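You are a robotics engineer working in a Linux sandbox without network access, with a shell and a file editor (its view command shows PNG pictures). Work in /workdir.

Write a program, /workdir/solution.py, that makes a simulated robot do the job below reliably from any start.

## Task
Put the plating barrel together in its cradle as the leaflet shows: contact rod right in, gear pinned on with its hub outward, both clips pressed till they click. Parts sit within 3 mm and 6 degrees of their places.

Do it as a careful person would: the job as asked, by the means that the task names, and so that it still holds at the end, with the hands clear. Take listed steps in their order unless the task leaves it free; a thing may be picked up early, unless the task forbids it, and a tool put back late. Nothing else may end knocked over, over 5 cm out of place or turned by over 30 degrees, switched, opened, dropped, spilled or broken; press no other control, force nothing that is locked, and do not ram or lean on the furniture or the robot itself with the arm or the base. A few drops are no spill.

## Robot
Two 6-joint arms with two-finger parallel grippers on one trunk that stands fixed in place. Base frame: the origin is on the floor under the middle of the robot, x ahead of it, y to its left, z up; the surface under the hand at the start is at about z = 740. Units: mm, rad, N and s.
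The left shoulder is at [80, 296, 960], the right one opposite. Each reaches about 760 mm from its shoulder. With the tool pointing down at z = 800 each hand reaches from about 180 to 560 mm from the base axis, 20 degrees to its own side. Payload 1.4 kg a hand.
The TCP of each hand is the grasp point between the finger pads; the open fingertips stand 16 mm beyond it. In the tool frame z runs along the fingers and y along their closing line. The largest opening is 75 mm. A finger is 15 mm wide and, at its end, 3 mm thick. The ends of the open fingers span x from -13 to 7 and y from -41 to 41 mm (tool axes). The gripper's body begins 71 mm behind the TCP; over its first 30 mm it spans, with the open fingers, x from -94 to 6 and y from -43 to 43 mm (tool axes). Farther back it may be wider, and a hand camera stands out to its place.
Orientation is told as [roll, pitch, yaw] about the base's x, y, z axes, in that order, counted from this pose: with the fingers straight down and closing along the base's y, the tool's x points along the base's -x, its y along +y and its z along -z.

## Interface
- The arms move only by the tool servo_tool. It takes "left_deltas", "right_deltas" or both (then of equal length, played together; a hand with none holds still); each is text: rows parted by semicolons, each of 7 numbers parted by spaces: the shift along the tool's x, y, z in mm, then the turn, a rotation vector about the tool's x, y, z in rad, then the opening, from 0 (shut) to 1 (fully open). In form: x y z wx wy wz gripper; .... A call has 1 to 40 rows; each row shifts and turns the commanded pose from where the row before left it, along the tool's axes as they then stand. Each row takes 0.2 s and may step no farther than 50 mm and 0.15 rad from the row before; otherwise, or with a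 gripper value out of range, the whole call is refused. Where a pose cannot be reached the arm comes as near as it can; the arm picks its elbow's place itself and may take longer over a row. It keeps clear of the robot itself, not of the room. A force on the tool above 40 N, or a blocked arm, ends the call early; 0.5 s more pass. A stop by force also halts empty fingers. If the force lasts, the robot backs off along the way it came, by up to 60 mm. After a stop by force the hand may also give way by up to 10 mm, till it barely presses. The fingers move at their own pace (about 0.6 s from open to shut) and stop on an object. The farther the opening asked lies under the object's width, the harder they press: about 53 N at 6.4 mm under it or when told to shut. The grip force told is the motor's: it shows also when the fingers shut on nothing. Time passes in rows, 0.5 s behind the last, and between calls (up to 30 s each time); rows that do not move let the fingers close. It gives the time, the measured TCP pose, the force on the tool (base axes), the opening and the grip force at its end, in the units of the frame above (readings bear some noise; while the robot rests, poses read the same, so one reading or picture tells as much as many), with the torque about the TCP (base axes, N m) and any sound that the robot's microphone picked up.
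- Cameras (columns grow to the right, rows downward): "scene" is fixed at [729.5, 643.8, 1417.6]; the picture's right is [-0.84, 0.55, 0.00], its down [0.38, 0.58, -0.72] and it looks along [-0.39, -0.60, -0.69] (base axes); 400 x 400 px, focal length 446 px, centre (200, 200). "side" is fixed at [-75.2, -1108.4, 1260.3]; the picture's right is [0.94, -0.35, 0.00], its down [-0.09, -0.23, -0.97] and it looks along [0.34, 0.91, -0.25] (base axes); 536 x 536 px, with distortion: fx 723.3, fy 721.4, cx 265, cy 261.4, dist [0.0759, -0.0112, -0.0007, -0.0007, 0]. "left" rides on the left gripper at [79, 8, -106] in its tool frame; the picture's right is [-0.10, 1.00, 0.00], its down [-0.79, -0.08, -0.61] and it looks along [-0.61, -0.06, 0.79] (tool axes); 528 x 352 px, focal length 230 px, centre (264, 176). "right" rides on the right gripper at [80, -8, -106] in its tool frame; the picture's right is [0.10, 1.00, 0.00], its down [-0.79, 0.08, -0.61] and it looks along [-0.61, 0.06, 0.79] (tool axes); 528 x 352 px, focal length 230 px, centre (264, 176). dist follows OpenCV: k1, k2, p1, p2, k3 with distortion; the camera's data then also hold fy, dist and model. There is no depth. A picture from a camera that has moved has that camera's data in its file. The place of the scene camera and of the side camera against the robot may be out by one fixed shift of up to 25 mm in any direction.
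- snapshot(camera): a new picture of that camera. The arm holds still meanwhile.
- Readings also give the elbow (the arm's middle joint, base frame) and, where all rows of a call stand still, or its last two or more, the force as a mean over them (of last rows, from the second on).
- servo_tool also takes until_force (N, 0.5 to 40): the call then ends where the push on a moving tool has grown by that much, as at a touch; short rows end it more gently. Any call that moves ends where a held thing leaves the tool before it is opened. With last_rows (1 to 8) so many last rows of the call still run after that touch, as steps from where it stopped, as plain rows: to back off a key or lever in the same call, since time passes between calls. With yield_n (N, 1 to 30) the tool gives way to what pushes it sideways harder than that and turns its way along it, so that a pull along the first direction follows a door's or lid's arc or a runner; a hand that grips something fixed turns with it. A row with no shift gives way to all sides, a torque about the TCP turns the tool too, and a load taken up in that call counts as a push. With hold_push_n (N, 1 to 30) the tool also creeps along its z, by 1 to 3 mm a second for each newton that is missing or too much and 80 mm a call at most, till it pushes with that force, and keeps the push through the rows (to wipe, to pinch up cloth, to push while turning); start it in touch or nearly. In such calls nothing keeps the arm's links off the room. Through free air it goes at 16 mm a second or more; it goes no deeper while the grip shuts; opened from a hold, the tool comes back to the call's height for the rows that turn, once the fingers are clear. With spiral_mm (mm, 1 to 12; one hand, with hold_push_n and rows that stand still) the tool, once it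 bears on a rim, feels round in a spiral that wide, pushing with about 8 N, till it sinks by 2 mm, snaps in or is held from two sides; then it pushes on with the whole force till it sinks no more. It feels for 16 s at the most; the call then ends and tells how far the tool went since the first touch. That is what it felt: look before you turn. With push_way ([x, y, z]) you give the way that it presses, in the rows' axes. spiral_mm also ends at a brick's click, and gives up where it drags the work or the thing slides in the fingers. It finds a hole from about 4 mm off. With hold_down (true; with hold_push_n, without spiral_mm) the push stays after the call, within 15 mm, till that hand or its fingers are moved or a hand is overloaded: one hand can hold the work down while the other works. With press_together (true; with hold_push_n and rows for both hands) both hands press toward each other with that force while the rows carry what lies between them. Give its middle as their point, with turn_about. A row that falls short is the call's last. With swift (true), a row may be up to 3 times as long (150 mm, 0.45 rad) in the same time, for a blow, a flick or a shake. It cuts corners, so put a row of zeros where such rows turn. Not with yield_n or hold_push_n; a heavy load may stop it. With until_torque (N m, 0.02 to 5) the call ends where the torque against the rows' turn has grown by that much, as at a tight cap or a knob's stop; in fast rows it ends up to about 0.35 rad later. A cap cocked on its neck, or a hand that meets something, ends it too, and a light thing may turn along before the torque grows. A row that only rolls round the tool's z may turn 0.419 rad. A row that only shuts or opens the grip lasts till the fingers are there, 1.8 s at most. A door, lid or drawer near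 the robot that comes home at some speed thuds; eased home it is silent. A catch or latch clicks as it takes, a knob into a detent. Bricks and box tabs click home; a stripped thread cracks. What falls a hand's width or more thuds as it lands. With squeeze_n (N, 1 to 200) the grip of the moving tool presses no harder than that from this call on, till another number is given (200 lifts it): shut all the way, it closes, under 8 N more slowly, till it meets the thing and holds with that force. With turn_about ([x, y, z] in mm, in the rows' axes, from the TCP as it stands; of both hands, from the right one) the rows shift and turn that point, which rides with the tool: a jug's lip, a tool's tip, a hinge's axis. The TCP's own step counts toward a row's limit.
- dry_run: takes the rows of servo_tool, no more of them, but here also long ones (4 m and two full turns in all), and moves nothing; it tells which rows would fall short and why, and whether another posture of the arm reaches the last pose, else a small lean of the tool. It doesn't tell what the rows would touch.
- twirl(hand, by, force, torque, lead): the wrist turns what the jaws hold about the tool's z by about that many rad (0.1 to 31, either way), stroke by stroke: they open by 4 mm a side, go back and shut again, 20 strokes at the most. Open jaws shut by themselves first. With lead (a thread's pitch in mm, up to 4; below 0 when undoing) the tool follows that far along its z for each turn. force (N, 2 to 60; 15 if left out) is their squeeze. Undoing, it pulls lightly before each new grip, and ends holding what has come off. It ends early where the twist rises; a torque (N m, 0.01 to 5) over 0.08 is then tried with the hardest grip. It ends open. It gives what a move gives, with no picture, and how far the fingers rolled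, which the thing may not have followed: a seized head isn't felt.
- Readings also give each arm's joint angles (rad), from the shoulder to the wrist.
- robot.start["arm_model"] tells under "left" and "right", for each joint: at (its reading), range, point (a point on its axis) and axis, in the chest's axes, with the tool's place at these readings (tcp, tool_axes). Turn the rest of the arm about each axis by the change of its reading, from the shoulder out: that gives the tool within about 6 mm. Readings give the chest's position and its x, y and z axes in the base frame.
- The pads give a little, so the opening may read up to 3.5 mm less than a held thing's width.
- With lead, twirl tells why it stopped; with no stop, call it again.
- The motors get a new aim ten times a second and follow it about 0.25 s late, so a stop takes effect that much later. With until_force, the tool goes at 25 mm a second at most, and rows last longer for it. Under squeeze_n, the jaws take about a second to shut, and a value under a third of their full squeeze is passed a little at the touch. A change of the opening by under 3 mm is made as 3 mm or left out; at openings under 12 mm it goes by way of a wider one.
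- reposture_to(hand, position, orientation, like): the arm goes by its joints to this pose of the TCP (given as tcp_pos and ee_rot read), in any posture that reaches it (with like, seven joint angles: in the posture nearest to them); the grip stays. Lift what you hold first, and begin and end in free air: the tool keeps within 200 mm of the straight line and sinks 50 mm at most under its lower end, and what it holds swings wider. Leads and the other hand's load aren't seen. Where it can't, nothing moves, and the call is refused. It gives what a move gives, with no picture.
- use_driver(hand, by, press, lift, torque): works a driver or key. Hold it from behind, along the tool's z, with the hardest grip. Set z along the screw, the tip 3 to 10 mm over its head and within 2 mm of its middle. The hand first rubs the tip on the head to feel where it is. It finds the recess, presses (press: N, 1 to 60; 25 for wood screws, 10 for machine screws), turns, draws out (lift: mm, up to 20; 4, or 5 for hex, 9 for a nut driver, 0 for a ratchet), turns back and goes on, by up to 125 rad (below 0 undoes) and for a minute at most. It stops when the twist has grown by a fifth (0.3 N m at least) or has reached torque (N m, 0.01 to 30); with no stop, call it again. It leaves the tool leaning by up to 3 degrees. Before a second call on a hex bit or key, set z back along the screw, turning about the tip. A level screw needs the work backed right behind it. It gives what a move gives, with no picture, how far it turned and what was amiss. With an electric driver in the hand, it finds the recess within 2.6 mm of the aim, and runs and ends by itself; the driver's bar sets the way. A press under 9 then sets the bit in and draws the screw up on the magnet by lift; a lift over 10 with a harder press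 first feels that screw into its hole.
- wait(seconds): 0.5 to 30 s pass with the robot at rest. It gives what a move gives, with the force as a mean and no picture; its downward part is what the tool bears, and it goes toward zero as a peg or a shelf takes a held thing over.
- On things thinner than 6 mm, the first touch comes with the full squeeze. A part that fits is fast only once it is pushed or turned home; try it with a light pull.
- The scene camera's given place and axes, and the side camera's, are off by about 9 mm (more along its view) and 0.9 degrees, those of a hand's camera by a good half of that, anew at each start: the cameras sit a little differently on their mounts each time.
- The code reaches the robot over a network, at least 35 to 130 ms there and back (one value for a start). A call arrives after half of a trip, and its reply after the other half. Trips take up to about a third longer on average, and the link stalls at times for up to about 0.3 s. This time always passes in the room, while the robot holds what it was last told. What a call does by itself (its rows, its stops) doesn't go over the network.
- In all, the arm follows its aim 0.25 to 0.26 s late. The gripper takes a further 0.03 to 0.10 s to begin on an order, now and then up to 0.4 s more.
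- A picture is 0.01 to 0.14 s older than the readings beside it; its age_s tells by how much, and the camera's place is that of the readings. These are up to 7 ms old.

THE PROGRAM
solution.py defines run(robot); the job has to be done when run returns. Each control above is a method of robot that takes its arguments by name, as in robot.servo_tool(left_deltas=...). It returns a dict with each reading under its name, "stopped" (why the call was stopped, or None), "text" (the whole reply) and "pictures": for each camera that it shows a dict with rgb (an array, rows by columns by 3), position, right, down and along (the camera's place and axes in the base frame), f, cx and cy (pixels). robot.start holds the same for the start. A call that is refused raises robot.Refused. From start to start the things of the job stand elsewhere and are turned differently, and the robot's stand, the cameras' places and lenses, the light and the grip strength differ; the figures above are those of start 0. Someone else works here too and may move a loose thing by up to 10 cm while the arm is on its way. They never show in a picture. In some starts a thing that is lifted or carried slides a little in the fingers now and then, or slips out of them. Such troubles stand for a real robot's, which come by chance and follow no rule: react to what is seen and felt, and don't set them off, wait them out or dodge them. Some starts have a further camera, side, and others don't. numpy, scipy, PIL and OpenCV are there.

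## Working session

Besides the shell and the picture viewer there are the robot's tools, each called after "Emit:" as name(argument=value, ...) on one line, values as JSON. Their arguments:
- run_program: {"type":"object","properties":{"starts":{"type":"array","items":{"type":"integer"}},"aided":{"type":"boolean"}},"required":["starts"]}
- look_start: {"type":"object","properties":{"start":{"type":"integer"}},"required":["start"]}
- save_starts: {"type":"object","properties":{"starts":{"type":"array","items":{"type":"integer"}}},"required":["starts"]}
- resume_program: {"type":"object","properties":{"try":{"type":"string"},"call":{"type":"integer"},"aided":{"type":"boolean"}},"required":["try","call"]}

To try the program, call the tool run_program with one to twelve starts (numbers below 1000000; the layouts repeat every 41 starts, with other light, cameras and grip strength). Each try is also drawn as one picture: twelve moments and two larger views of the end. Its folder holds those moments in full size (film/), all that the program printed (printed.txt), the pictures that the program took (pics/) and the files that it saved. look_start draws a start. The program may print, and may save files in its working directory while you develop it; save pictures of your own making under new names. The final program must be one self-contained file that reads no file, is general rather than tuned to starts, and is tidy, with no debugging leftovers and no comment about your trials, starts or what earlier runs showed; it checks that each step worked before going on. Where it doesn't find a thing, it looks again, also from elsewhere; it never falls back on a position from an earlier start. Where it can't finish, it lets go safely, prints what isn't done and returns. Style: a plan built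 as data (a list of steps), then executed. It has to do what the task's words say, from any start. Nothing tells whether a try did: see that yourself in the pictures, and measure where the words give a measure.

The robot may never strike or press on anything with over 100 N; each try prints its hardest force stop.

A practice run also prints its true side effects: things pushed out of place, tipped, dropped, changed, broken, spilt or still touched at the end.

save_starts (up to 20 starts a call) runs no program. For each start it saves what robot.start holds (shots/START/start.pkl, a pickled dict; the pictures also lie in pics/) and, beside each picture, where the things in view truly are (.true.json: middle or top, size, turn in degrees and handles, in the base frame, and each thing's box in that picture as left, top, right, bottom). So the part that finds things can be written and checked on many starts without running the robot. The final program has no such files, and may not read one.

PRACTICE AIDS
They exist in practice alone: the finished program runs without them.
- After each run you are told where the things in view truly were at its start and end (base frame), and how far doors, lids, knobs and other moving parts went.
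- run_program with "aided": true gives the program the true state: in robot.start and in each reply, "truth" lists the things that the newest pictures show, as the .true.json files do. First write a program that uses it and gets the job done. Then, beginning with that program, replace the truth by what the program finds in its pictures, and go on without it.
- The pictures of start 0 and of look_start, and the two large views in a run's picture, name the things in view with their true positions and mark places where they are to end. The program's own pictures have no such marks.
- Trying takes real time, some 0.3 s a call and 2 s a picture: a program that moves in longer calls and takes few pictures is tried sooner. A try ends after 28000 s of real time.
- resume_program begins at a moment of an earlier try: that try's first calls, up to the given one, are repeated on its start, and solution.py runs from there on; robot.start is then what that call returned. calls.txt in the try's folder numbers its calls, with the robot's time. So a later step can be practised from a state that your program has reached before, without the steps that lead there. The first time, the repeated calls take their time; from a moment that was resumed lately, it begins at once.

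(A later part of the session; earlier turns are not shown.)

```bash
cd /workdir; cat src/f_sight.py src/g_look.py
```

```text
# ---------------------------------------------------------------- looking

BLURS = (2.5, 1.5, 1, 0.7, 0.5)


class Sight:
    """A picture of a hand camera, with the posture in which it was taken.

    Covers are what blocks the camera's sight: (shape, view, growth) each.
    """

    def __init__(self, arm, data):
        self.arm, self.posture, self.width = arm, arm.posture, arm.width
        self.picture = Picture(data)
        self.gripper = gripper_shape(arm.side, arm.width)
        self.drum = None

    @property
    def camera(self):
        return self.arm.frames(self.posture)[-1] @ self.arm.mount

    def covers(self, things=(), grow=1.0):
        """The hand and other things, (shape, pose) each."""
        back = inv(self.camera)
        return [(self.gripper, inv(self.arm.mount), 1.5)] + [(shape, back @ pose, grow) for shape, pose in things]

    def shows(self, points, covers):
        return self.picture.open_to(put(inv(self.camera), points), covers)

    def distance(self, point):
        return np.linalg.norm(point - self.camera[:3, 3])

    def on_level(self, pixels, height):
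        """Where the pixels' rays come down to this height."""
        camera = self.camera
        rays = self.picture.rays(pixels) @ camera[:3, :3].T
        return camera[:3, 3] + rays * ((height - camera[2, 3]) / np.minimum(rays[:, 2:], -1e-3))

    def fit(self, shape, pose, covers, prior, reach, blurs=BLURS, rate=None):
        """Fit a shape that may lie up to reach mm from the pose. The fit's pose is a view."""
        view = inv(self.camera) @ pose
        guesses = [view]
        if reach:
            middle = put(view, bound(np.vstack(shape.hulls))[:3])
            spread = 2.5 if reach > 8 else 1.5
            step = np.linalg.norm(middle) / self.picture.focal * spread
            across = np.arange(-np.ceil(reach / step), np.ceil(reach / step) + 1) * step
            rolls = np.linspace(-1, 1, 5) * reach / 500 if reach > 8 else [0]
            x, y, z, roll = combos(across, across, (-0.35 * reach, 0, 0.35 * reach), rolls)
            moves = shift(np.c_[x, y, 0 * x] + np.outer(z, unit(middle))) @ about(middle, spin(2, roll))
            guesses += self.picture.search(shape, view, moves, covers, spread, 4)
        return max((Fit(shape, self.picture, covers, guess, view, prior, blurs) for guess in guesses),
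                   key=rate or (lambda fit: fit.quality * min(1, fit.amount / 100) ** 0.5))

    def tinted(self, kind, marks):
        """Which of a part's marks, given in the camera's frame, have their tint."""
        groups = np.split(self.picture.project(marks), len(kind.tints), -2)
        return np.concatenate([self.picture.at(self.picture.tinted(tint, self.arm.cast), pixels)
                               for tint, pixels in zip(kind.tints, groups)], -1)

    def paint(self, kind, view, covers):
        """The share of a part's marks that have its tint, and the share of them that is in sight."""
        marks = put(view, kind.marks)
        seen = self.picture.open_to(marks, covers)
        return self.tinted(kind, marks)[seen].sum() / max(1, seen.sum()), seen.mean()

    def rate(self, kind, fit, covers):
        """How sure the fit of a part is that may be largely hidden."""
        return fit.quality * min(1, 0.4 + self.paint(kind, fit.pose, covers)[0]) * min(1, fit.amount / 25)

    def judge(self, kind, pose, covers, reach=0):
        """Fit a part that rests near the pose; gives how sure that is, and the pose."""
        prior = turned(sure(8, 8, 0.8, 0.012, 0.012, 0.15), shift(-put(pose, kind.middle)) @ pose)
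        fit = self.fit(kind.shape, pose, covers, prior, reach, rate=lambda each: self.rate(kind, each, covers))
        paint, seen = self.paint(kind, fit.pose, covers)
        return fit.quality * min(1, 0.25 + paint) * min(1, seen / 0.7) * min(1, fit.amount / 15), self.camera @ fit.pose

    def tell_apart(self, kind, pose, covers):
        """Judge a part against the poses in which it looks much the same."""
        return max((self.judge(kind, pose @ twin, covers) for twin in [HERE, *kind.twins]), key=lambda each: each[0])

    def leads(self, kind, covers):
        """The pixels of patches that have the kind's tint and might be a part of it."""
        rows, columns = np.nonzero(self.picture.tinted(kind.tints[0], self.arm.cast)[::2, ::2])
        points = self.on_level(2.0 * np.c_[columns, rows], TABLE + put(kind.rests[0], kind.anchor)[2])
        rays = points - self.camera[:3, 3]
        good = (np.linalg.norm(rays, axis=1) < 480) & (unit(rays)[:, 2] < -0.42)
        good[good] = self.shows(points[good], covers)
        rows, columns, points = rows[good], columns[good], points[good]
        mask = np.zeros(self.picture.size[::-1] // 2, np.uint8)
        mask[rows, columns] = 1
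        labels = cv2.connectedComponents(cv2.dilate(mask, np.ones((3, 3), np.uint8)))[1][rows, columns]
        found = []
        for label in np.unique(labels):
            some = labels == label
            area = some.sum() * (2 * self.distance(points[some].mean(0)) / self.picture.focal) ** 2
            if some.sum() > 3 and 0.01 < area / kind.size ** 2 < 1.5:
                found.append(2.0 * np.c_[columns[some], rows[some]])
        return sorted(found, key=len, reverse=True)[:4]

    def explains(self, kind, pose, patch):
        """The share of a patch that a part in this pose would fill."""
        grain = self.distance(pose[:3, 3]) / self.picture.focal
        back = inv(pose) @ self.camera
        return kind.shape.hides(back[:3, 3], put(back, 2000 * self.picture.rays(patch)), 2 * grain).mean()

    def recognise(self, kind, rest, patch, covers):
        """Try a part in every turn around a patch; gives the best judgement."""
        picture, back = self.picture, inv(self.camera)
        anchor = put(rest, kind.anchor)
        spot = self.on_level(patch.mean(0)[None], TABLE + anchor[2])[0]
        grain = self.distance(spot) / picture.focal
        step = max(kind.size / 40, 1.5 * grain)
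        spread = 1.5 if step < 2 * grain else 2.5 if step < 3.5 * grain else 4
        across = np.arange(-np.ceil(0.27 * kind.size / step), np.ceil(0.27 * kind.size / step) + 1) * step
        slides = np.c_[tuple(combos(across, across, [0]))]
        moves = (slides @ back[:3, :3].T).astype(np.float32)[:, None]
        alike = ((rest @ kind.turns @ inv(rest))[:, 2, 2] > 0.999).sum()
        tries = []
        for yaw in np.arange(0, 2 * np.pi / alike, min(0.2, 2.5 * step / kind.size)):
            pose = shift(spot) @ spin(2, yaw) @ shift(-anchor) @ rest
            points, _, normals, weights = picture.outline(kind.shape, back @ pose, covers)
            if len(points) > 10:
                paint = self.tinted(kind, put(back @ pose, kind.marks) + moves).mean(1)
                likely = np.argsort(-paint)[:250]
                few = slice(None, None, 1 + len(points) // 100)
                pixels = picture.project(put(back @ pose, points[few]).astype(np.float32) + moves[likely])
                marks = picture.agreement(pixels, normals[few], weights[few], spread) * (0.25 + paint[likely])
                tries.append((marks.max(), shift(slides[likely[marks.argmax()]]) @ pose))
        tries.sort(key=lambda each: -each[0])
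        judged = [self.judge(kind, pose, covers) for _, pose in tries[:8]]
        return max(((mark * min(1, self.explains(kind, pose, patch) / 0.9) ** 2, pose) for mark, pose in judged),
                   key=lambda each: each[0], default=(0, None))


def from_above(steepness):
    return lambda directions: -np.abs(directions[:, 2] - steepness)


class Looker(Mover):
    """Finds the drum, by it the errors of the arms and of their cameras, and then the loose parts."""

    def __init__(self, robot):
        super().__init__(robot)
        self.sights = [Sight(arm, robot.start["pictures"][hand]) for hand, arm in self.arms.items()]
        self.drum = None
        unknown = blocks(((200, 1200), (-900, 900), (TABLE, TABLE + 130)))
        unknown.solid([(x, y, z) for x, z in ((510, TABLE), (1200, TABLE), (1200, 1660)) for y in (-900, 900)])
        self.fixtures["unknown"] = (unknown, HERE)

    def snap(self, arm):
        return Sight(arm, self.robot.snapshot(camera=arm.hand)["pictures"][arm.hand])

    def in_the_way(self, but=()):
        """The things that are known well enough to count as covers."""
        fixed = [each for name, each in self.fixtures.items() if name not in ("robot", "unknown", *but)]
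        return fixed + [(thing.kind.shape, thing.pose) for thing in self.things
                        if thing.trust > 0.3 and thing.state != "held" and thing not in but]

    def vantages(self, arm, target, distances, margin, count=1500):
        """Free postures in which the hand's camera has the target clear of the fingers, and the camera's poses."""
        draw = self.random.uniform
        turns = (spin(2, draw(-np.pi, np.pi, count)) @ spin(0, self.random.normal(0, 0.35, count))
                 @ spin(1, draw(-0.9, 0.7, count)) @ DOWN @ arm.mount)
        rays = unit(np.c_[draw(-0.25, 0.25, count), draw(-0.42, -0.2, count), np.ones(count)])
        turns[:, :3, 3] = target
        cameras = turns @ shift(-rays * draw(*distances, (count, 1)))
        postures, reach = arm.reach(cameras @ inv(arm.mount))
        good = (reach > 0.12) & (postures[:, 2] > -1.1)
        good[good] = self.room(arm, postures[good], 75, alone=not self.other(arm).thing) > margin
        return postures[good], cameras[good]

    def take(self, arm):
        """Make way for this arm, unless the other is at work."""
        if not self.other(arm).thing:
            self.park(self.other(arm))

    def look_at(self, target, distances, liking, but=()):
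        """Take a picture of the target with a free hand; liking rates the directions from the target to the camera."""
        blockers, choices = self.in_the_way(but), []
        blockers += [(gripper_shape(arm.side, arm.width), arm.tool()) for arm in self.arms.values() if arm.thing]
        for arm in self.arms.values():
            if arm.thing:
                continue
            postures, cameras = self.vantages(arm, target, distances, 24)
            merits = (liking(unit(cameras[:, :3, 3] - target)) + self.random.normal(0, 0.04, len(cameras))
                      - 0.06 * np.abs(postures - arm.posture).max(1) + 0.1 * arm.side * np.tanh((target[1] - self.drum[1, 3]) / 100))
            for k in np.argsort(-merits)[:60]:
                eye = cameras[k, :3, 3]
                if not any(shape.hides(put(inv(pose), eye), put(inv(pose), target[None]))[0] for shape, pose in blockers):
                    choices.append((merits[k], arm, postures[k]))
                    break
        if not choices:
            return None
        _, arm, posture = max(choices, key=lambda choice: choice[0])
        self.take(arm)
        arm.opening = 75
        self.travel(arm, posture)
        return self.snap(arm)

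    # ---- the drum and the arms' errors

    def seat_camera(self, arm):
        """Where the camera sits on the hand, from the fingers in its pictures."""
        pictures = [s.picture for s in self.sights if s.arm is arm and s.width > 74]
        edges = gripper_shape(arm.side, 75)
        edges.solids = []
        nominal = inv(nominal_mount(arm.side))
        moves = shift(*combos(np.arange(-12, 12.1, 1.5), np.arange(-12, 12.1, 1.5), np.arange(-21, 22, 3)))
        guesses = [inv(arm.mount)] + pictures[-1].search(edges, nominal, moves, keep=2)
        fits = [Fit(edges, pictures, (), guess, nominal, sure(8, 8, 8, 0.008, 0.008, 0.008), BLURS) for guess in guesses]
        arm.mount = inv(max(fits, key=lambda fit: fit.quality).pose)

    def spot_drum(self, sight, places, reach):
        prior = sure(*[reach] * 3, *[reach / 600] * 3)
        fit = max((sight.fit(DRUM, place, sight.covers(), prior, reach, (4, *BLURS)) for place in places),
                  key=lambda fit: fit.quality * min(1, fit.amount / 100))
        if fit.quality > 0.37 and fit.amount > 100:
            sight.drum = fit
        return sight.drum

    def calibrate(self):
        """The drum's place and the arms' errors that best explain all sights of the drum."""
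        groups = []
        for arm in self.arms.values():
            seen = [s for s in self.sights if s.arm is arm and s.drum]
            spread = [np.linalg.inv(s.drum.information + sure(*[9] * 3, *[0.05] * 3))
                      + np.diag(np.square([0.4] * 3 + [0.002] * 3)) for s in seen]
            groups.append((arm, np.array([s.posture for s in seen]), np.array([s.drum.pose for s in seen]), spread))

        def unpack(x):
            return shift(x[36], x[37], TABLE + 68) @ spin(2, x[38]), x[:36].reshape(2, 18) * Arm.DOUBT

        def misses(x):
            drum, errors = unpack(x)
            out = [x[:36]]
            for (arm, postures, views, spread), e in zip(groups, errors):
                if len(views):
                    miss = untwist(inv(arm.frames(postures, e)[-1] @ arm.mount @ views) @ drum)
                    out.append(np.linalg.solve(np.linalg.cholesky(spread), miss[..., None]).ravel())
            return np.concatenate(out)

        guess = np.r_[np.concatenate([arm.errors / Arm.DOUBT for arm in self.arms.values()]), self.drum[:2, 3], 0]
        self.drum, errors = unpack(least_squares(misses, guess, loss="soft_l1", f_scale=2.5, x_scale="jac").x)
        for arm, e in zip(self.arms.values(), errors):
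            arm.errors = e
        self.fixtures.update(drum=(DRUM, self.drum), jig=(JIG, self.drum))

    def find_drum(self):
        middle = (490, 50, TABLE + 68)
        places = shift(*combos((-95, 0, 95), (-100, 0, 100), [0])) @ shift(middle)
        for attempt in range(6):
            arm = self.arms[HANDS[attempt % 2]]
            postures, cameras = self.vantages(arm, middle, (340, 400), 40)
            steep = unit(cameras[:, :3, 3] - middle)[:, 2]
            self.take(arm)
            self.travel(arm, postures[np.argmax(steep - 0.15 * np.abs(postures - arm.posture).max(1))], 40)
            sight = self.snap(arm)
            self.sights.append(sight)
            self.seat_camera(arm)
            if self.spot_drum(sight, places, 60):
                self.drum = sight.camera @ sight.drum.pose
                self.calibrate()
                unknown = blocks(((-300, 600), (-900, 900), (-68, 22)))
                unknown.solid([(x, y, z) for x, z in ((130, -68), (325, 200), (600, 200), (600, -68)) for y in (-330, 330)])
                self.fixtures["unknown"] = (unknown, self.drum)
                return
        raise Trouble("the drum was not found")

    def learn_arm(self, arm, wanted=7):
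        """Look at the drum in very different postures."""
        self.take(arm)
        for attempt in range(wanted + 5):
            seen = [s.posture for s in self.sights if s.arm is arm and s.drum]
            if len(seen) >= wanted:
                break
            margin = 25 if len(seen) > 2 else 45
            postures, _ = self.vantages(arm, self.drum[:3, 3], (210, 330), margin)
            novelty = np.linalg.norm((postures[:, None] - np.array(seen or [arm.posture])) * [3, 2, 2, 1, 1.5, 0.7], axis=2)
            effort = np.abs(postures - arm.posture).max(1)
            self.travel(arm, postures[np.argmax(np.minimum(novelty.min(1), 2.2) * bool(seen) - 0.35 * effort)], margin)
            self.sights.append(self.snap(arm))
            if not seen:
                self.seat_camera(arm)
            if self.spot_drum(self.sights[-1], [self.drum], 20 if len(seen) > 2 else 45):
                self.calibrate()
        if len(seen) < 4:
            raise Trouble(f"the {arm.hand} camera did not show the drum")
        self.seat_camera(arm)
        self.calibrate()
        self.learn_cast(arm)

    def learn_cast(self, arm):
        """The chroma that this camera gives to the lit parts of the drum."""
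        points, samples = put(self.drum, np.c_[tuple(combos(range(-21, 22, 7), range(-66, 67, 6), (0, 20, 45)))]), []
        for sight in self.sights:
            if sight.arm is arm and sight.drum:
                pixels = sight.picture.project(put(inv(sight.camera), points[sight.shows(points, sight.covers())]))
                light = sight.picture.at(sight.picture.rgb, pixels).max(1)
                samples.append(sight.picture.at(sight.picture.chroma, pixels)[(light > np.median(light)) & (light < 245)])
        arm.cast = np.median(np.vstack(samples), 0)

    def find_leaflet(self):
        """The leaflet is only an obstacle. Without a clear sight of it, all the room behind the drum counts as one."""
        x, y, yaw = combos(np.arange(125, 200, 4), np.arange(-130, 131, 5), np.arange(-5, 6) * DEG)
        poses, marks, total = self.drum @ shift(x, y, -68) @ spin(2, yaw), 0, 0
        for sight in self.sights:
            back = inv(sight.camera)
            points, _, normals, weights = sight.picture.outline(LEAFLET, back @ poses[len(poses) // 2],
                                                                sight.covers(self.in_the_way()))
            if len(points) > 10:
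                marks += weights.sum() * sight.picture.agreement(sight.picture.project(put(back @ poses, points)),
                                                                 normals, weights, 2.5)
                total += weights.sum()
        self.leaflet_mark = np.max(marks) / total
        self.fixtures["leaflet"] = (LEAFLET, poses[np.argmax(marks)])

    # ---- the loose parts

    def on_table(self, point):
        x, y, _ = put(inv(self.drum), point)
        return -200 < x < 400 and -560 < y < 340

    def scan(self, sight, kinds):
        """Bring the places of the loose parts of these kinds up to date from one picture."""
        for kind in kinds:
            things = [thing for thing in self.things if thing.kind is kind and thing.state == "loose"]
            covers = sight.covers(self.in_the_way(things), 2.0) if things else None
            for thing in things:
                if thing.pose is not None and sight.distance(thing.middle) < 330:
                    mark, pose = sight.judge(kind, thing.pose, covers, 5)
                    if mark > 0.36:
                        self.note(thing, sight, mark, pose)
                    elif sight.shows(put(thing.pose, kind.marks), covers).mean() > 0.8:
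                        thing.trust *= 0.4
            for patch in sight.leads(kind, covers) if things else ():
                if any(thing.sight is sight and thing.trust > 0.45 and sight.explains(kind, thing.pose, patch) > 0.6
                       for thing in things) or not self.on_table(sight.on_level(patch, TABLE + 10).mean(0)):
                    continue
                mark, pose = sight.recognise(kind, kind.rests[0], patch, covers)
                for rest in kind.rests[1:] if any(thing.upset for thing in things) else ():
                    other, lying = sight.recognise(kind, rest, patch, covers)
                    if other > 1.15 * mark:
                        mark, pose = other / 1.1, lying
                if mark > 0.28:
                    near = [thing for thing in things if thing.pose is not None
                            and np.linalg.norm(thing.middle - put(pose, kind.middle)) < 0.45 * kind.size]
                    self.note(min(near or things, key=lambda thing: thing.trust), sight, mark, pose, True)

    def note(self, thing, sight, mark, pose, rival=False):
        trust = mark * min(1, 240 / sight.distance(pose[:3, 3])) ** 0.5
        if trust > thing.trust * (1 if rival or thing.sight is sight else 0.85):
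            thing.pose, thing.trust, thing.sight = pose, trust, sight
            kind = thing.kind
            if kind.holder and abs(pose[2, 3] - TABLE - kind.rests[0][2, 3]) < 3.5 and not thing.moved:
                self.fixtures[kind.name + " holder"] = (kind.holder, pose)

    def search(self, found, near=None, looks=14):
        """Look over the table, first around the place given, till found() holds."""
        spots = put(self.drum, np.c_[tuple(combos(range(-165, 300, 25), range(-480, 320, 25), [-58]))])
        centre, width = (put(self.drum, (0, -50, 0)), (170, 270)) if near is None else (near, (110, 110))
        unseen = 1 / (1 + (((spots - centre)[:, :2] / width) ** 2).sum(1)) ** 2
        unseen[clearance(spots[:, None], 0, [(*self.fixtures[name], 0) for name in ("drum", "leaflet")]) < 8] = 0
        close = np.linalg.norm(spots[:, None] - spots, axis=2) < 110
        for _ in range(looks):
            if found():
                break
            best = np.argmax((close @ unseen) * (unseen > 0.3 * unseen.max()))
            sight = self.look_at(spots[best], (220, 300), from_above(0.95))
            if sight is None:
                unseen[close[best]] *= 0.2
                continue
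            self.scan(sight, KINDS)
            rays = spots - sight.camera[:3, 3]
            plain = (np.linalg.norm(rays, axis=1) < 380) & (unit(rays)[:, 2] < -0.6)
            unseen[plain & sight.shows(spots, sight.covers(self.in_the_way(), 6))] *= 0.12

    def survey(self):
        self.find_drum()
        for arm in self.arms.values():
            self.learn_arm(arm)
        self.find_leaflet()
        self.search(lambda: all(thing.trust > 0.33 for thing in self.things), looks=9)
        del self.fixtures["unknown"]

    def locate(self, kind):
        """A loose part of this kind, freshly seen from close by."""
        things = [thing for thing in self.things if thing.kind is kind and thing.state == "loose"]
        for attempt in range(5):
            thing = max(things, key=lambda thing: thing.trust)
            if thing.trust < 0.25:
                thing.upset = True
                self.search(lambda: max(each.trust for each in things) > 0.25, None if thing.pose is None else thing.middle)
                thing = max(things, key=lambda thing: thing.trust)
                if thing.trust < 0.25:
                    break
            reach = 120 + 0.5 * kind.size
            sight = self.look_at(thing.middle, (reach, reach + 50), from_above(0.75 if kind is BAFFLE else 0.92), things)
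            if sight:
                for each in things:
                    each.trust = min(each.trust, 0.33)
                self.scan(sight, [kind] + [other for other in KINDS if other is not kind])
                seen = [each for each in things if each.sight is sight and each.trust > 0.33]
                if seen:
                    thing = max(seen, key=lambda each: each.trust)
                    thing.pose = sight.tell_apart(kind, thing.pose, sight.covers(self.in_the_way([thing])))[1]
                    return thing
            thing.trust *= 0.7
        raise Trouble(f"the {kind.name} was not found")
```

```bash
cd /workdir; cat src/h_plan.py src/i_handle.py src/j_assemble.py
```

```text
# ---------------------------------------------------------------- choosing hands and grips

@dataclass(eq=False)
class Choice:
    merit: float
    arm: Arm
    grip: int             # the number of one of the part's grips
    goal: np.ndarray      # the part's pose: in the drum's frame for a seat, in the room's for the table


class Planner(Looker):
    LIFT = 42.0     # the height from which parts are approached, and to which they are lifted
    HOVER = 26.0    # the distance from the mouth to which they are carried
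    SPARE = 11.0    # by so much the fingers are opened wider than a part

    def fitness(self, arm, ways, widths, but, close=()):
        """How well the arm can go through each row of tool poses; minus infinity where it cannot."""
        postures, reach = arm.reach(ways)
        reach, merits = reach.min(1), np.full(len(ways), -np.inf)
        good = (reach > 0.07) & (np.abs(np.diff(postures, axis=1)).max((1, 2)) < 0.7) & (postures[..., 2].min(1) > -1.2)
        for width in np.unique(widths[good]):
            some = np.flatnonzero(good & (widths == width))
            some = some[self.room(arm, postures[some], width, but=but, alone=True).min(1) > 0.3]
            wide = self.room(arm, postures[some], width, but=(*but, *close), alone=True).min(1)
            merits[some] = 2 * np.minimum(reach[some], 0.3) + 0.1 * np.minimum(wide, 10)
        return merits

    def on_the_table(self, arm, thing, poses, grips):
        """The fitness of grips (by number) for taking the thing up from poses, or setting it down there."""
        tools = poses @ thing.kind.grips[grips]
        ways = shift(0, 0, np.array([0, 0.35, 1]) * self.LIFT) @ tools[:, None]
        return self.fitness(arm, ways, thing.kind.widths[grips] + self.SPARE, [thing], ["table", thing.kind.name + " holder"])

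    def at_the_seat(self, arm, thing, step):
        """For each grip the best fitness for putting the part in, and the seat's turn that gives it."""
        kind = thing.kind
        seats = step.seat @ kind.turns
        usable = np.flatnonzero(np.isfinite(kind.shorts))
        depths = np.linspace(kind.shorts[usable], step.entry + self.HOVER, 3).T
        ways = self.drum @ shift(-depths[..., None] * step.way) @ (seats[:, None] @ kind.grips[usable])[:, :, None]
        ways = ways.reshape(-1, 3, 4, 4)
        close = ["drum"] + [other for other in self.things if other.state == "placed"]
        merits = np.full((len(seats), len(kind.grips)), -np.inf)
        merits[:, usable] = self.fitness(arm, ways, np.tile(kind.widths[usable] + 7, len(seats)), [thing], close).reshape(len(seats), -1)
        return merits.max(0), seats[merits.argmax(0)]

    def choose(self, thing, step):
        """The best hand and grip to put the thing in; else to set it down where one will do. True for the former."""
        kind, every = thing.kind, np.arange(len(thing.kind.grips))
        options = [(arm, self.on_the_table(arm, thing, thing.pose, every) - kind.costs, *self.at_the_seat(arm, thing, step))
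                   for arm in self.arms.values()]
        choices = []
        for arm, taking, placing, seats in options:
            merits = taking + placing + self.random.normal(0, 0.02, len(every))
            k = merits.argmax()
            choices.append(Choice(merits[k], arm, k, seats[k]))
        direct = max(choices, key=lambda choice: choice.merit)
        if direct.merit > 0.3:
            return direct, True
        detour = self.detour(thing, options)
        if detour.merit > direct.merit + 0.8 and (thing.detours < 2 or direct.merit == -np.inf):
            return detour, False
        if direct.merit == -np.inf:
            raise Trouble(f"no hand can take the {kind.name}")
        return direct, True

    def free_places(self, thing, rest, count):
        """Poses on the table, in front of the drum or beside it, well away from other things."""
        draw = self.random.uniform
        poses = (self.drum @ shift(draw(-140, 100, 3000), draw(-300, 280, 3000), -68) @ spin(2, draw(-np.pi, np.pi, 3000))
                 @ shift(-put(rest, thing.kind.middle) * [1, 1, 0]) @ rest)
        balls = put(poses, thing.kind.balls[:, :3])
        inside = put(inv(self.drum), balls.reshape(-1, 3)).reshape(balls.shape)
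        free = clearance(balls, 2.0, self.obstacles([thing])) > 18
        return poses[free & (inside[..., 0].min(1) > -155) & (inside[..., 1].max(1) < 295)][:count]

    def detour(self, thing, options):
        """A way to set the thing down elsewhere, so that it can be taken anew and put in."""
        kind, best = thing.kind, Choice(-np.inf, None, 0, None)

        def few(merits, rest, count):
            balls = hand_balls(30)
            lowest = (put(rest @ kind.grips, balls[:, :3])[..., 2] - balls[:, 3]).min(1)
            merits = np.where(lowest > 0.3, merits, -np.inf) + self.random.normal(0, 0.25, len(merits))
            return [k for k in np.argsort(-merits)[:count] if merits[k] > -np.inf]

        def best_for(arm, poses, grips, merits):
            pose, grip = combos(np.arange(len(poses)), np.array(grips, int))
            table = (self.on_the_table(arm, thing, poses[pose], grip) + merits[grip]).reshape(len(poses), -1)
            return table.max(1), np.array(grips)[table.argmax(1)]

        for rest in kind.rests[bool(kind.holder):]:
            poses = self.free_places(thing, rest, 200)
            again = np.full(len(poses), -np.inf)
            for arm, _, placing, _ in options:
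                grips = few(placing - kind.costs, rest, 24)
                if grips and len(poses):
                    again = np.maximum(again, best_for(arm, poses, grips, placing - kind.costs)[0])
            poses, again = poses[again > -np.inf], again[again > -np.inf]
            for arm, taking, _, _ in options:
                grips = few(taking, rest, 24)
                if grips and len(poses):
                    merits, grips = best_for(arm, poses, grips, taking)
                    merits = np.minimum(merits, again) + 0.2 * again
                    k = merits.argmax()
                    if merits[k] > best.merit:
                        best = Choice(merits[k], arm, grips[k], poses[k])
        return best


# ---------------------------------------------------------------- taking parts up and setting them down

class Handler(Planner):
    PADS = np.array([0.0, 0.0, 10.0])

    def miss(self, arm, tool, point):
        return put(tool, point) - put(arm.tool(), point)

    def back_out(self, arm):
        """Leave a tight place by the straight way that was noted on going in."""
        way_out, arm.way_out = arm.way_out, None
        if way_out is not None:
            self.glide(arm, way_out)

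    def relax(self, arm):
        """Stop pressing on anything."""
        arm.trim = np.zeros(6)
        self.follow(arm, np.array([arm.posture]), rest=1)

    def lower(self, arm, tool, point):
        """Come down to a pose from above; gives how far above it the hand was held up."""
        self.aim(arm, shift(0, 0, 20) @ tool, point, tries=2)
        for height in (13, 7, 3, 0):
            goal = shift(0, 0, height) @ tool
            self.glide(arm, goal, rest=0)
            lag = -self.miss(arm, goal, point)[2]
            if lag > 3:
                break
            self.correct(arm, goal, point, EZ)
        return height + lag

    def take_up(self, thing, choice):
        arm, kind = choice.arm, thing.kind
        grip, width = kind.grips[choice.grip], kind.widths[choice.grip]
        above = arm.reach(shift(0, 0, self.LIFT) @ thing.pose @ grip)[0]
        self.take(arm)
        arm.opening = next((wide for wide in (75, 60, 45) if wide > width + self.SPARE
                            and self.room(arm, above[None], wide, but=[thing])[0] > 6), width + self.SPARE)
        self.travel(arm, above)
        sight = self.snap(arm)
        mark, pose = sight.judge(kind, thing.pose, sight.covers(self.in_the_way([thing])), 6)
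        far, turn = gap(pose, thing.pose)
        if mark < 0.28 or far > 8 or turn > 0.15:
            thing.trust *= 0.5
            self.scan(sight, [kind])
            raise Trouble(f"the {kind.name} is not where it was")
        thing.pose = pose
        tool = shift(0, 0, -0.8) @ pose @ grip
        arm.opening, arm.way_out = width + self.SPARE, shift(0, 0, self.LIFT) @ tool
        if self.lower(arm, tool, self.PADS) > 4.5:
            raise Trouble(f"the fingers met something above the {kind.name}")
        x, _, z = inv(grip)[:3, :3] @ inv(pose)[:3, :3] @ self.miss(arm, pose @ grip, self.PADS)
        self.grip(arm, 0)
        thing.moved = True
        if not (width - 4.5 < arm.width < width + 2.5 or np.isinf(kind.shorts[choice.grip]) and 8 < arm.width < 53):
            self.grip(arm, max(width + self.SPARE, arm.width + 6))
            raise Trouble(f"the fingers missed the {kind.name}")
        thing.state, arm.thing, arm.held, arm.gripped = "held", thing, shift(x, 0, z) @ inv(grip), arm.width
        self.back_out(arm)
        self.see_held(self.snap(arm))

    def fit_held(self, sight, arm, tool, covers, prior, sideways=(0,)):
        """Fit a part that may have slid along the pads; tool is the hand's frame as this camera sees it."""
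        kind, view = arm.thing.kind, tool @ arm.held
        x, y, z, turn = combos(np.arange(-9, 9.1, 1.5), sideways, np.arange(-6, 12.1, 1.5), np.arange(-0.4, 0.41, 0.025))
        slides = tool @ shift(x, y, z) @ about(self.PADS, spin(1, turn)) @ inv(tool)
        fits = [Fit(kind.shape, sight.picture, covers, guess, guess, prior, BLURS)
                for guess in [view] + sight.picture.search(kind.shape, view, slides, covers)]
        slid = [np.linalg.norm(put(fit.pose, kind.marks) - put(view, kind.marks), axis=1).mean() for fit in fits]
        marks = [sight.rate(kind, fit, covers) for fit in fits]
        best = np.argmax(marks * (1 - 0.2 * np.tanh(np.array(slid) / 6)))
        return marks[best], fits[best]

    def see_held(self, sight):
        """Bring the part's pose in the hand up to date."""
        arm = sight.arm
        prior = turned(sure(2, 0.6, 2, 0.025, 0.05, 0.025), shift(-self.PADS) @ arm.held)
        mark, fit = self.fit_held(sight, arm, inv(arm.mount), sight.covers(self.in_the_way(), 0.0), prior)
        if mark > 0.2 and not (arm.thing.kind is BAFFLE and arm.gripped < 10):  # then it is seen edge on
            arm.held = arm.mount @ fit.pose
        return mark

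    def let_go(self, arm, spare):
        """Open the fingers and back out; the part stays where it is."""
        thing = arm.thing
        self.relax(arm)
        thing.pose, thing.state, arm.thing = arm.tool() @ arm.held, "loose", None
        self.grip(arm, arm.width + 2 + spare)
        self.back_out(arm)

    def set_down(self, arm, pose):
        tool = shift(0, 0, -1) @ pose @ inv(arm.held)
        above = shift(0, 0, self.LIFT) @ tool
        self.travel(arm, arm.reach(above)[0])
        arm.way_out = above
        self.lower(arm, tool, self.PADS)
        arm.thing.trust = 0.4
        self.let_go(arm, self.SPARE - 2)

    def recover(self):
        """After trouble: note what was lost, and bring the hands into free air."""
        for arm in self.arms.values():
            if arm.thing and (arm.width < 0.6 * arm.gripped or "left the tool" in self.heard):
                thing, arm.thing = arm.thing, None
                fallen = put(arm.tool() @ arm.held, thing.kind.middle)
                thing.pose, thing.state, thing.trust = shift(fallen[0], fallen[1], TABLE) @ thing.kind.rests[-1], "loose", 0.0
            try:
                self.back_out(arm)
            except Trouble as trouble:
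                print(trouble)
        self.heard = ""


# ---------------------------------------------------------------- putting parts in

class Assembler(Handler):
    TRIES = 8
    FEELERS = [0.62 * k ** 0.5 * np.array([np.cos(2.4 * k), np.sin(2.4 * k)]) for k in range(1, 19)]

    def __init__(self, robot):
        super().__init__(robot)
        self.done = {}

    def see_drum(self, sight, step):
        """The drum's frame as this picture shows it; for a clip, by the door that it straddles."""
        held = [(arm.thing.kind.shape, arm.tool() @ arm.held) for arm in self.arms.values() if arm.thing]
        held += [(gripper_shape(arm.side, arm.width), arm.tool()) for arm in self.arms.values() if arm is not sight.arm]
        covers = sight.covers(self.in_the_way(["drum"]) + held, 0.8)
        fit = sight.fit(DRUM, self.drum, covers, sure(2, 2, 2, 0.01, 0.01, 0.01), 4)
        drum = sight.camera @ fit.pose if fit.quality > 0.25 and fit.amount > 40 else self.drum
        for under, door in self.done.items():
            if step.clicks and door.kind is DOOR:
                covers = sight.covers(self.in_the_way(["drum", door]) + held, 0.8)
                fit = sight.fit(DOOR.shape, drum @ under.seat, covers, sure(1, 1, 0.7, 0.008, 0.008, 0.012), 0)
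                if fit.quality > 0.25:
                    drum = sight.camera @ fit.pose @ inv(under.seat)
        return drum

    def watch(self, arm, step, drum):
        """Let the other hand see, from two sides, how the held part stands to the drum; corrects the hold by that."""
        kind = arm.thing.kind
        part, known = inv(drum) @ arm.tool() @ arm.held, None
        doubt = turned(sure(2.5, 2.5, 2.5, 0.025, 0.04, 0.025), shift(-self.PADS) @ arm.held)
        target, closing = put(arm.tool() @ arm.held, kind.tip), arm.tool()[:3, 1]
        liking = lambda directions: np.abs(directions @ closing) + 0.4 * np.minimum(directions[:, 2], 0.5)
        for _ in range(2):
            sight = self.look_at(target, (170, 270), liking)
            if sight is None:
                break
            seen = self.see_drum(sight, step)
            tool = seen @ part @ inv(arm.held)
            others = [(shape, seen @ inv(self.drum) @ pose) for shape, pose in self.in_the_way()]
            covers = sight.covers(others + [(gripper_shape(arm.side, arm.width), tool)], 1.5)
            if known is None:
                mark, fit = self.fit_held(sight, arm, inv(sight.camera) @ tool, covers, doubt, (-2.5, 0, 2.5))
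            else:
                fit = sight.fit(kind.shape, seen @ part, covers, known, 4, rate=lambda each: sight.rate(kind, each, covers))
                mark = sight.rate(kind, fit, covers)
            if mark > 0.25:
                part = inv(seen) @ sight.camera @ fit.pose
                known = np.linalg.inv(np.linalg.inv(doubt + fit.information) + np.diag(np.square([0.4] * 3 + [0.003] * 3)))
                avoided = np.c_[step.way, unit(sight.camera[:3, 3] - target)]
                liking = lambda directions: -((directions @ avoided) ** 2).sum(1)
        arm.held = inv(arm.tool()) @ drum @ part
        self.park(self.other(arm))

    def slide(self, arm, step, tool_at, point, start, end, mouth):
        """Go along the step's way in small strides, till the end or till something holds; gives the depth reached."""
        way, depth = self.drum[:3, :3] @ step.way, start
        while True:
            depth = max(end, depth - (2 if abs(depth - mouth) < 9 or depth < 7 else 4))
            self.glide(arm, tool_at(depth), rest=0)
            lag = self.miss(arm, tool_at(depth), point) @ way
            reached = depth + lag
            if depth <= end or lag > (3.5 if reached > mouth - 3 else max(4.5, step.push)):
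                return reached
            if step.clicks and "click" in self.heard:
                end = max(end, min(depth, reached) - 2)
            if reached > mouth + 1:
                self.correct(arm, tool_at(depth), point, way)

    def put_in(self, arm, step, seat, short):
        """Bring the held part to its seat, or as near as its grip allows, and let go."""
        kind, drum, aside = step.kind, self.drum, np.zeros(3)
        across = circle(np.zeros(3), step.way, 1, 4)[:2]
        hover = step.entry + self.HOVER
        askew = step.askew * np.array([1, -1, 0.6, -0.6, 0])
        postures, reach = arm.reach(drum @ shift(-hover * step.way) @ spin(2, askew) @ seat @ inv(arm.held))
        askew = askew[np.argmax(np.minimum(reach, 0.3) * (self.room(arm, postures, arm.width, alone=True) > 5) + np.abs(askew))]

        def tool_at(depth):
            return drum @ shift(aside - depth * step.way) @ spin(2, askew * (depth > step.entry - 7)) @ seat @ inv(arm.held)

        def measure():
            sight = self.snap(arm)
            self.see_held(sight)
            return self.see_drum(sight, step)

        def go_in(start):
            self.heard = ""
            return self.slide(arm, step, tool_at, put(arm.held, kind.tip), start, short or -step.push, step.entry)

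        self.travel(arm, arm.reach(tool_at(hover))[0])
        for attempt in range(3):
            aside = np.zeros(3)
            drum = measure()
            if attempt or step.watched:
                self.watch(arm, step, drum)
            arm.way_out = tool_at(hover)
            self.aim(arm, tool_at(step.entry + 6), put(arm.held, kind.tip))
            drum = self.see_drum(self.snap(arm), step)
            self.aim(arm, tool_at(step.entry + 5), put(arm.held, kind.tip), 0.6)
            reached = go_in(step.entry + 5)
            for feeler in self.FEELERS[:6 + 6 * attempt]:
                if reached < short + 3:
                    break
                aside = feeler @ across
                self.glide(arm, tool_at(reached + 4), rest=0)
                self.correct(arm, tool_at(reached + 4), put(arm.held, kind.tip), self.drum[:3, :3] @ step.way)
                self.glide(arm, tool_at(reached + 3), rest=0)
                reached = go_in(reached)
            if reached < short + 3:
                thing = arm.thing
                arm.way_out = tool_at(max(reached + 32, min(step.entry, 45)))
                self.let_go(arm, 5)
                thing.state, thing.trust = "placed", 1.0
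                return
            self.glide(arm, tool_at(step.entry + 12))
        raise Trouble(f"the {kind.name} would not go in")

    def inspect(self, step, thing):
        """Look at a part in its seat; gives its depth, or None where it is not seen on its way in."""
        kind = step.kind
        highest = put(self.drum @ step.seat, np.vstack(kind.shape.hulls))[:, 2].max()
        top = np.r_[put(self.drum @ step.seat, kind.heel[0])[:2], highest + 2]
        sight = self.look_at(top, (150, 200), lambda directions: np.abs(directions) @ step.view, [thing])
        if sight is None:
            return None
        drum = self.see_drum(sight, step)
        others = [(DRUM, drum)] + [(other.kind.shape, drum @ inv(self.drum) @ other.pose)
                                   for other in self.done.values() if other is not thing]
        covers, back = sight.covers(others, -0.3), inv(sight.camera) @ drum
        prior = turned(sure(*(0.7 + 3 * np.abs(step.way)), 0.03, 0.03, 0.03), frame(step.seat[:3, :3], np.zeros(3)))
        found = []
        for depth in np.arange(0, min(step.entry + 5, 64), 3.0):
            view = back @ shift(-depth * step.way) @ step.seat
            fit = Fit(kind.shape, sight.picture, covers, view, view, prior, (2, 1.2, 0.7, 0.5))
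            found.append((sight.rate(kind, fit, covers), inv(back) @ fit.pose))
        mark, pose = max(found, key=lambda each: each[0])
        off = pose[:3, 3] - step.seat[:3, 3]
        depth = -off @ step.way
        if mark < 0.2 or np.linalg.norm(off + depth * step.way) > 3.5 or gap(pose, step.seat)[1] > 0.15:
            return None
        thing.pose = self.drum @ pose
        return depth

    def press(self, step, thing, depth):
        """Push a part home with the fingertips."""
        heel, opening = step.kind.heel
        rolls, leans = combos(np.arange(24) * 15 * DEG, np.arange(-42, 73, 6) * DEG)
        tools = step.seat @ frame(np.c_[EY, np.cross(inv(step.seat)[:3, :3] @ step.way, EY), inv(step.seat)[:3, :3] @ step.way]
                                  if step.kind is not ROD else np.c_[EX, EZ, -EY], heel) @ spin(2, rolls) @ spin(1, -leans)
        tips = np.c_[np.where(leans > 0, 7.0, -6.5) * np.minimum(1, np.abs(leans) / 0.1), 0 * leans, 16.2 + 0 * leans]
        tools = tools @ shift(-tips)
        ways = self.drum @ shift(-np.outer([0, depth + 4, depth + self.HOVER], step.way)) @ tools[:, None]
        close = ["drum"] + list(self.done.values())
        merits = [self.fitness(arm, ways, np.full(len(ways), opening), [thing], close) - np.abs(leans - 0.2)
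                  for arm in self.arms.values()]
        hand, k = np.unravel_index(np.argmax(merits), (2, len(ways)))
        if merits[hand][k] == -np.inf:
            raise Trouble(f"no hand can press the {step.kind.name}")
        arm, drum = self.arms[HANDS[hand]], self.drum

        def tool_at(at):
            return drum @ shift(-at * step.way) @ tools[k]

        self.take(arm)
        arm.opening = opening
        self.travel(arm, arm.reach(tool_at(depth + self.HOVER))[0])
        drum = self.see_drum(self.snap(arm), step)
        arm.way_out, self.heard = tool_at(depth + self.HOVER), ""
        self.aim(arm, tool_at(depth + 6), tips[k])
        self.slide(arm, step, tool_at, tips[k], depth + 6, -step.push - 1, depth + 4)
        self.back_out(arm)

    def settle(self, step, thing):
        """See that a part that was put in is home; press it if it isn't."""
        for attempt in range(4):
            depth = self.inspect(step, thing)
            if depth is None:
                depth = self.inspect(step, thing)
            if depth is None:
                thing.state, thing.trust = "loose", 0.0
                raise Trouble(f"the {step.kind.name} is not in its place")
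            if depth < 1.6:
                return
            self.press(step, thing, depth)
        raise Trouble(f"the {step.kind.name} would not go home")

    def carry_out(self, step):
        thing = None
        for _ in range(self.TRIES):
            try:
                for arm in self.arms.values():
                    if arm.thing:
                        self.set_down(arm, arm.thing.pose)
                while thing is None or thing.state != "placed":
                    thing = self.locate(step.kind)
                    choice, direct = self.choose(thing, step)
                    self.take_up(thing, choice)
                    if direct:
                        self.put_in(choice.arm, step, choice.goal, step.kind.shorts[choice.grip])
                    else:
                        thing.detours += 1
                        self.set_down(choice.arm, choice.goal)
                self.settle(step, thing)
                self.done[step] = thing
                return
            except Trouble as trouble:
                print(f"{step.name}: {trouble}")
                self.recover()
        raise Trouble(f"gave up on the {step.kind.name}")

    def finish(self):
        """Set down what is still held and take the hands away."""
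        for arm in self.arms.values():
            for _ in range(2):
                try:
                    if arm.thing:
                        self.set_down(arm, arm.thing.pose)
                    self.park(arm)
                    break
                except Trouble as trouble:
                    print(trouble)
                    self.recover()


def run(robot):
    assembler = Assembler(robot)
    try:
        assembler.survey()
        for step in PLAN:
            assembler.carry_out(step)
    except Trouble as trouble:
        print(trouble)
    assembler.finish()
    undone = [step.name for step in PLAN if step not in assembler.done]
    print("Not done: " + "; ".join(undone) if undone else "The barrel is put together.")
```

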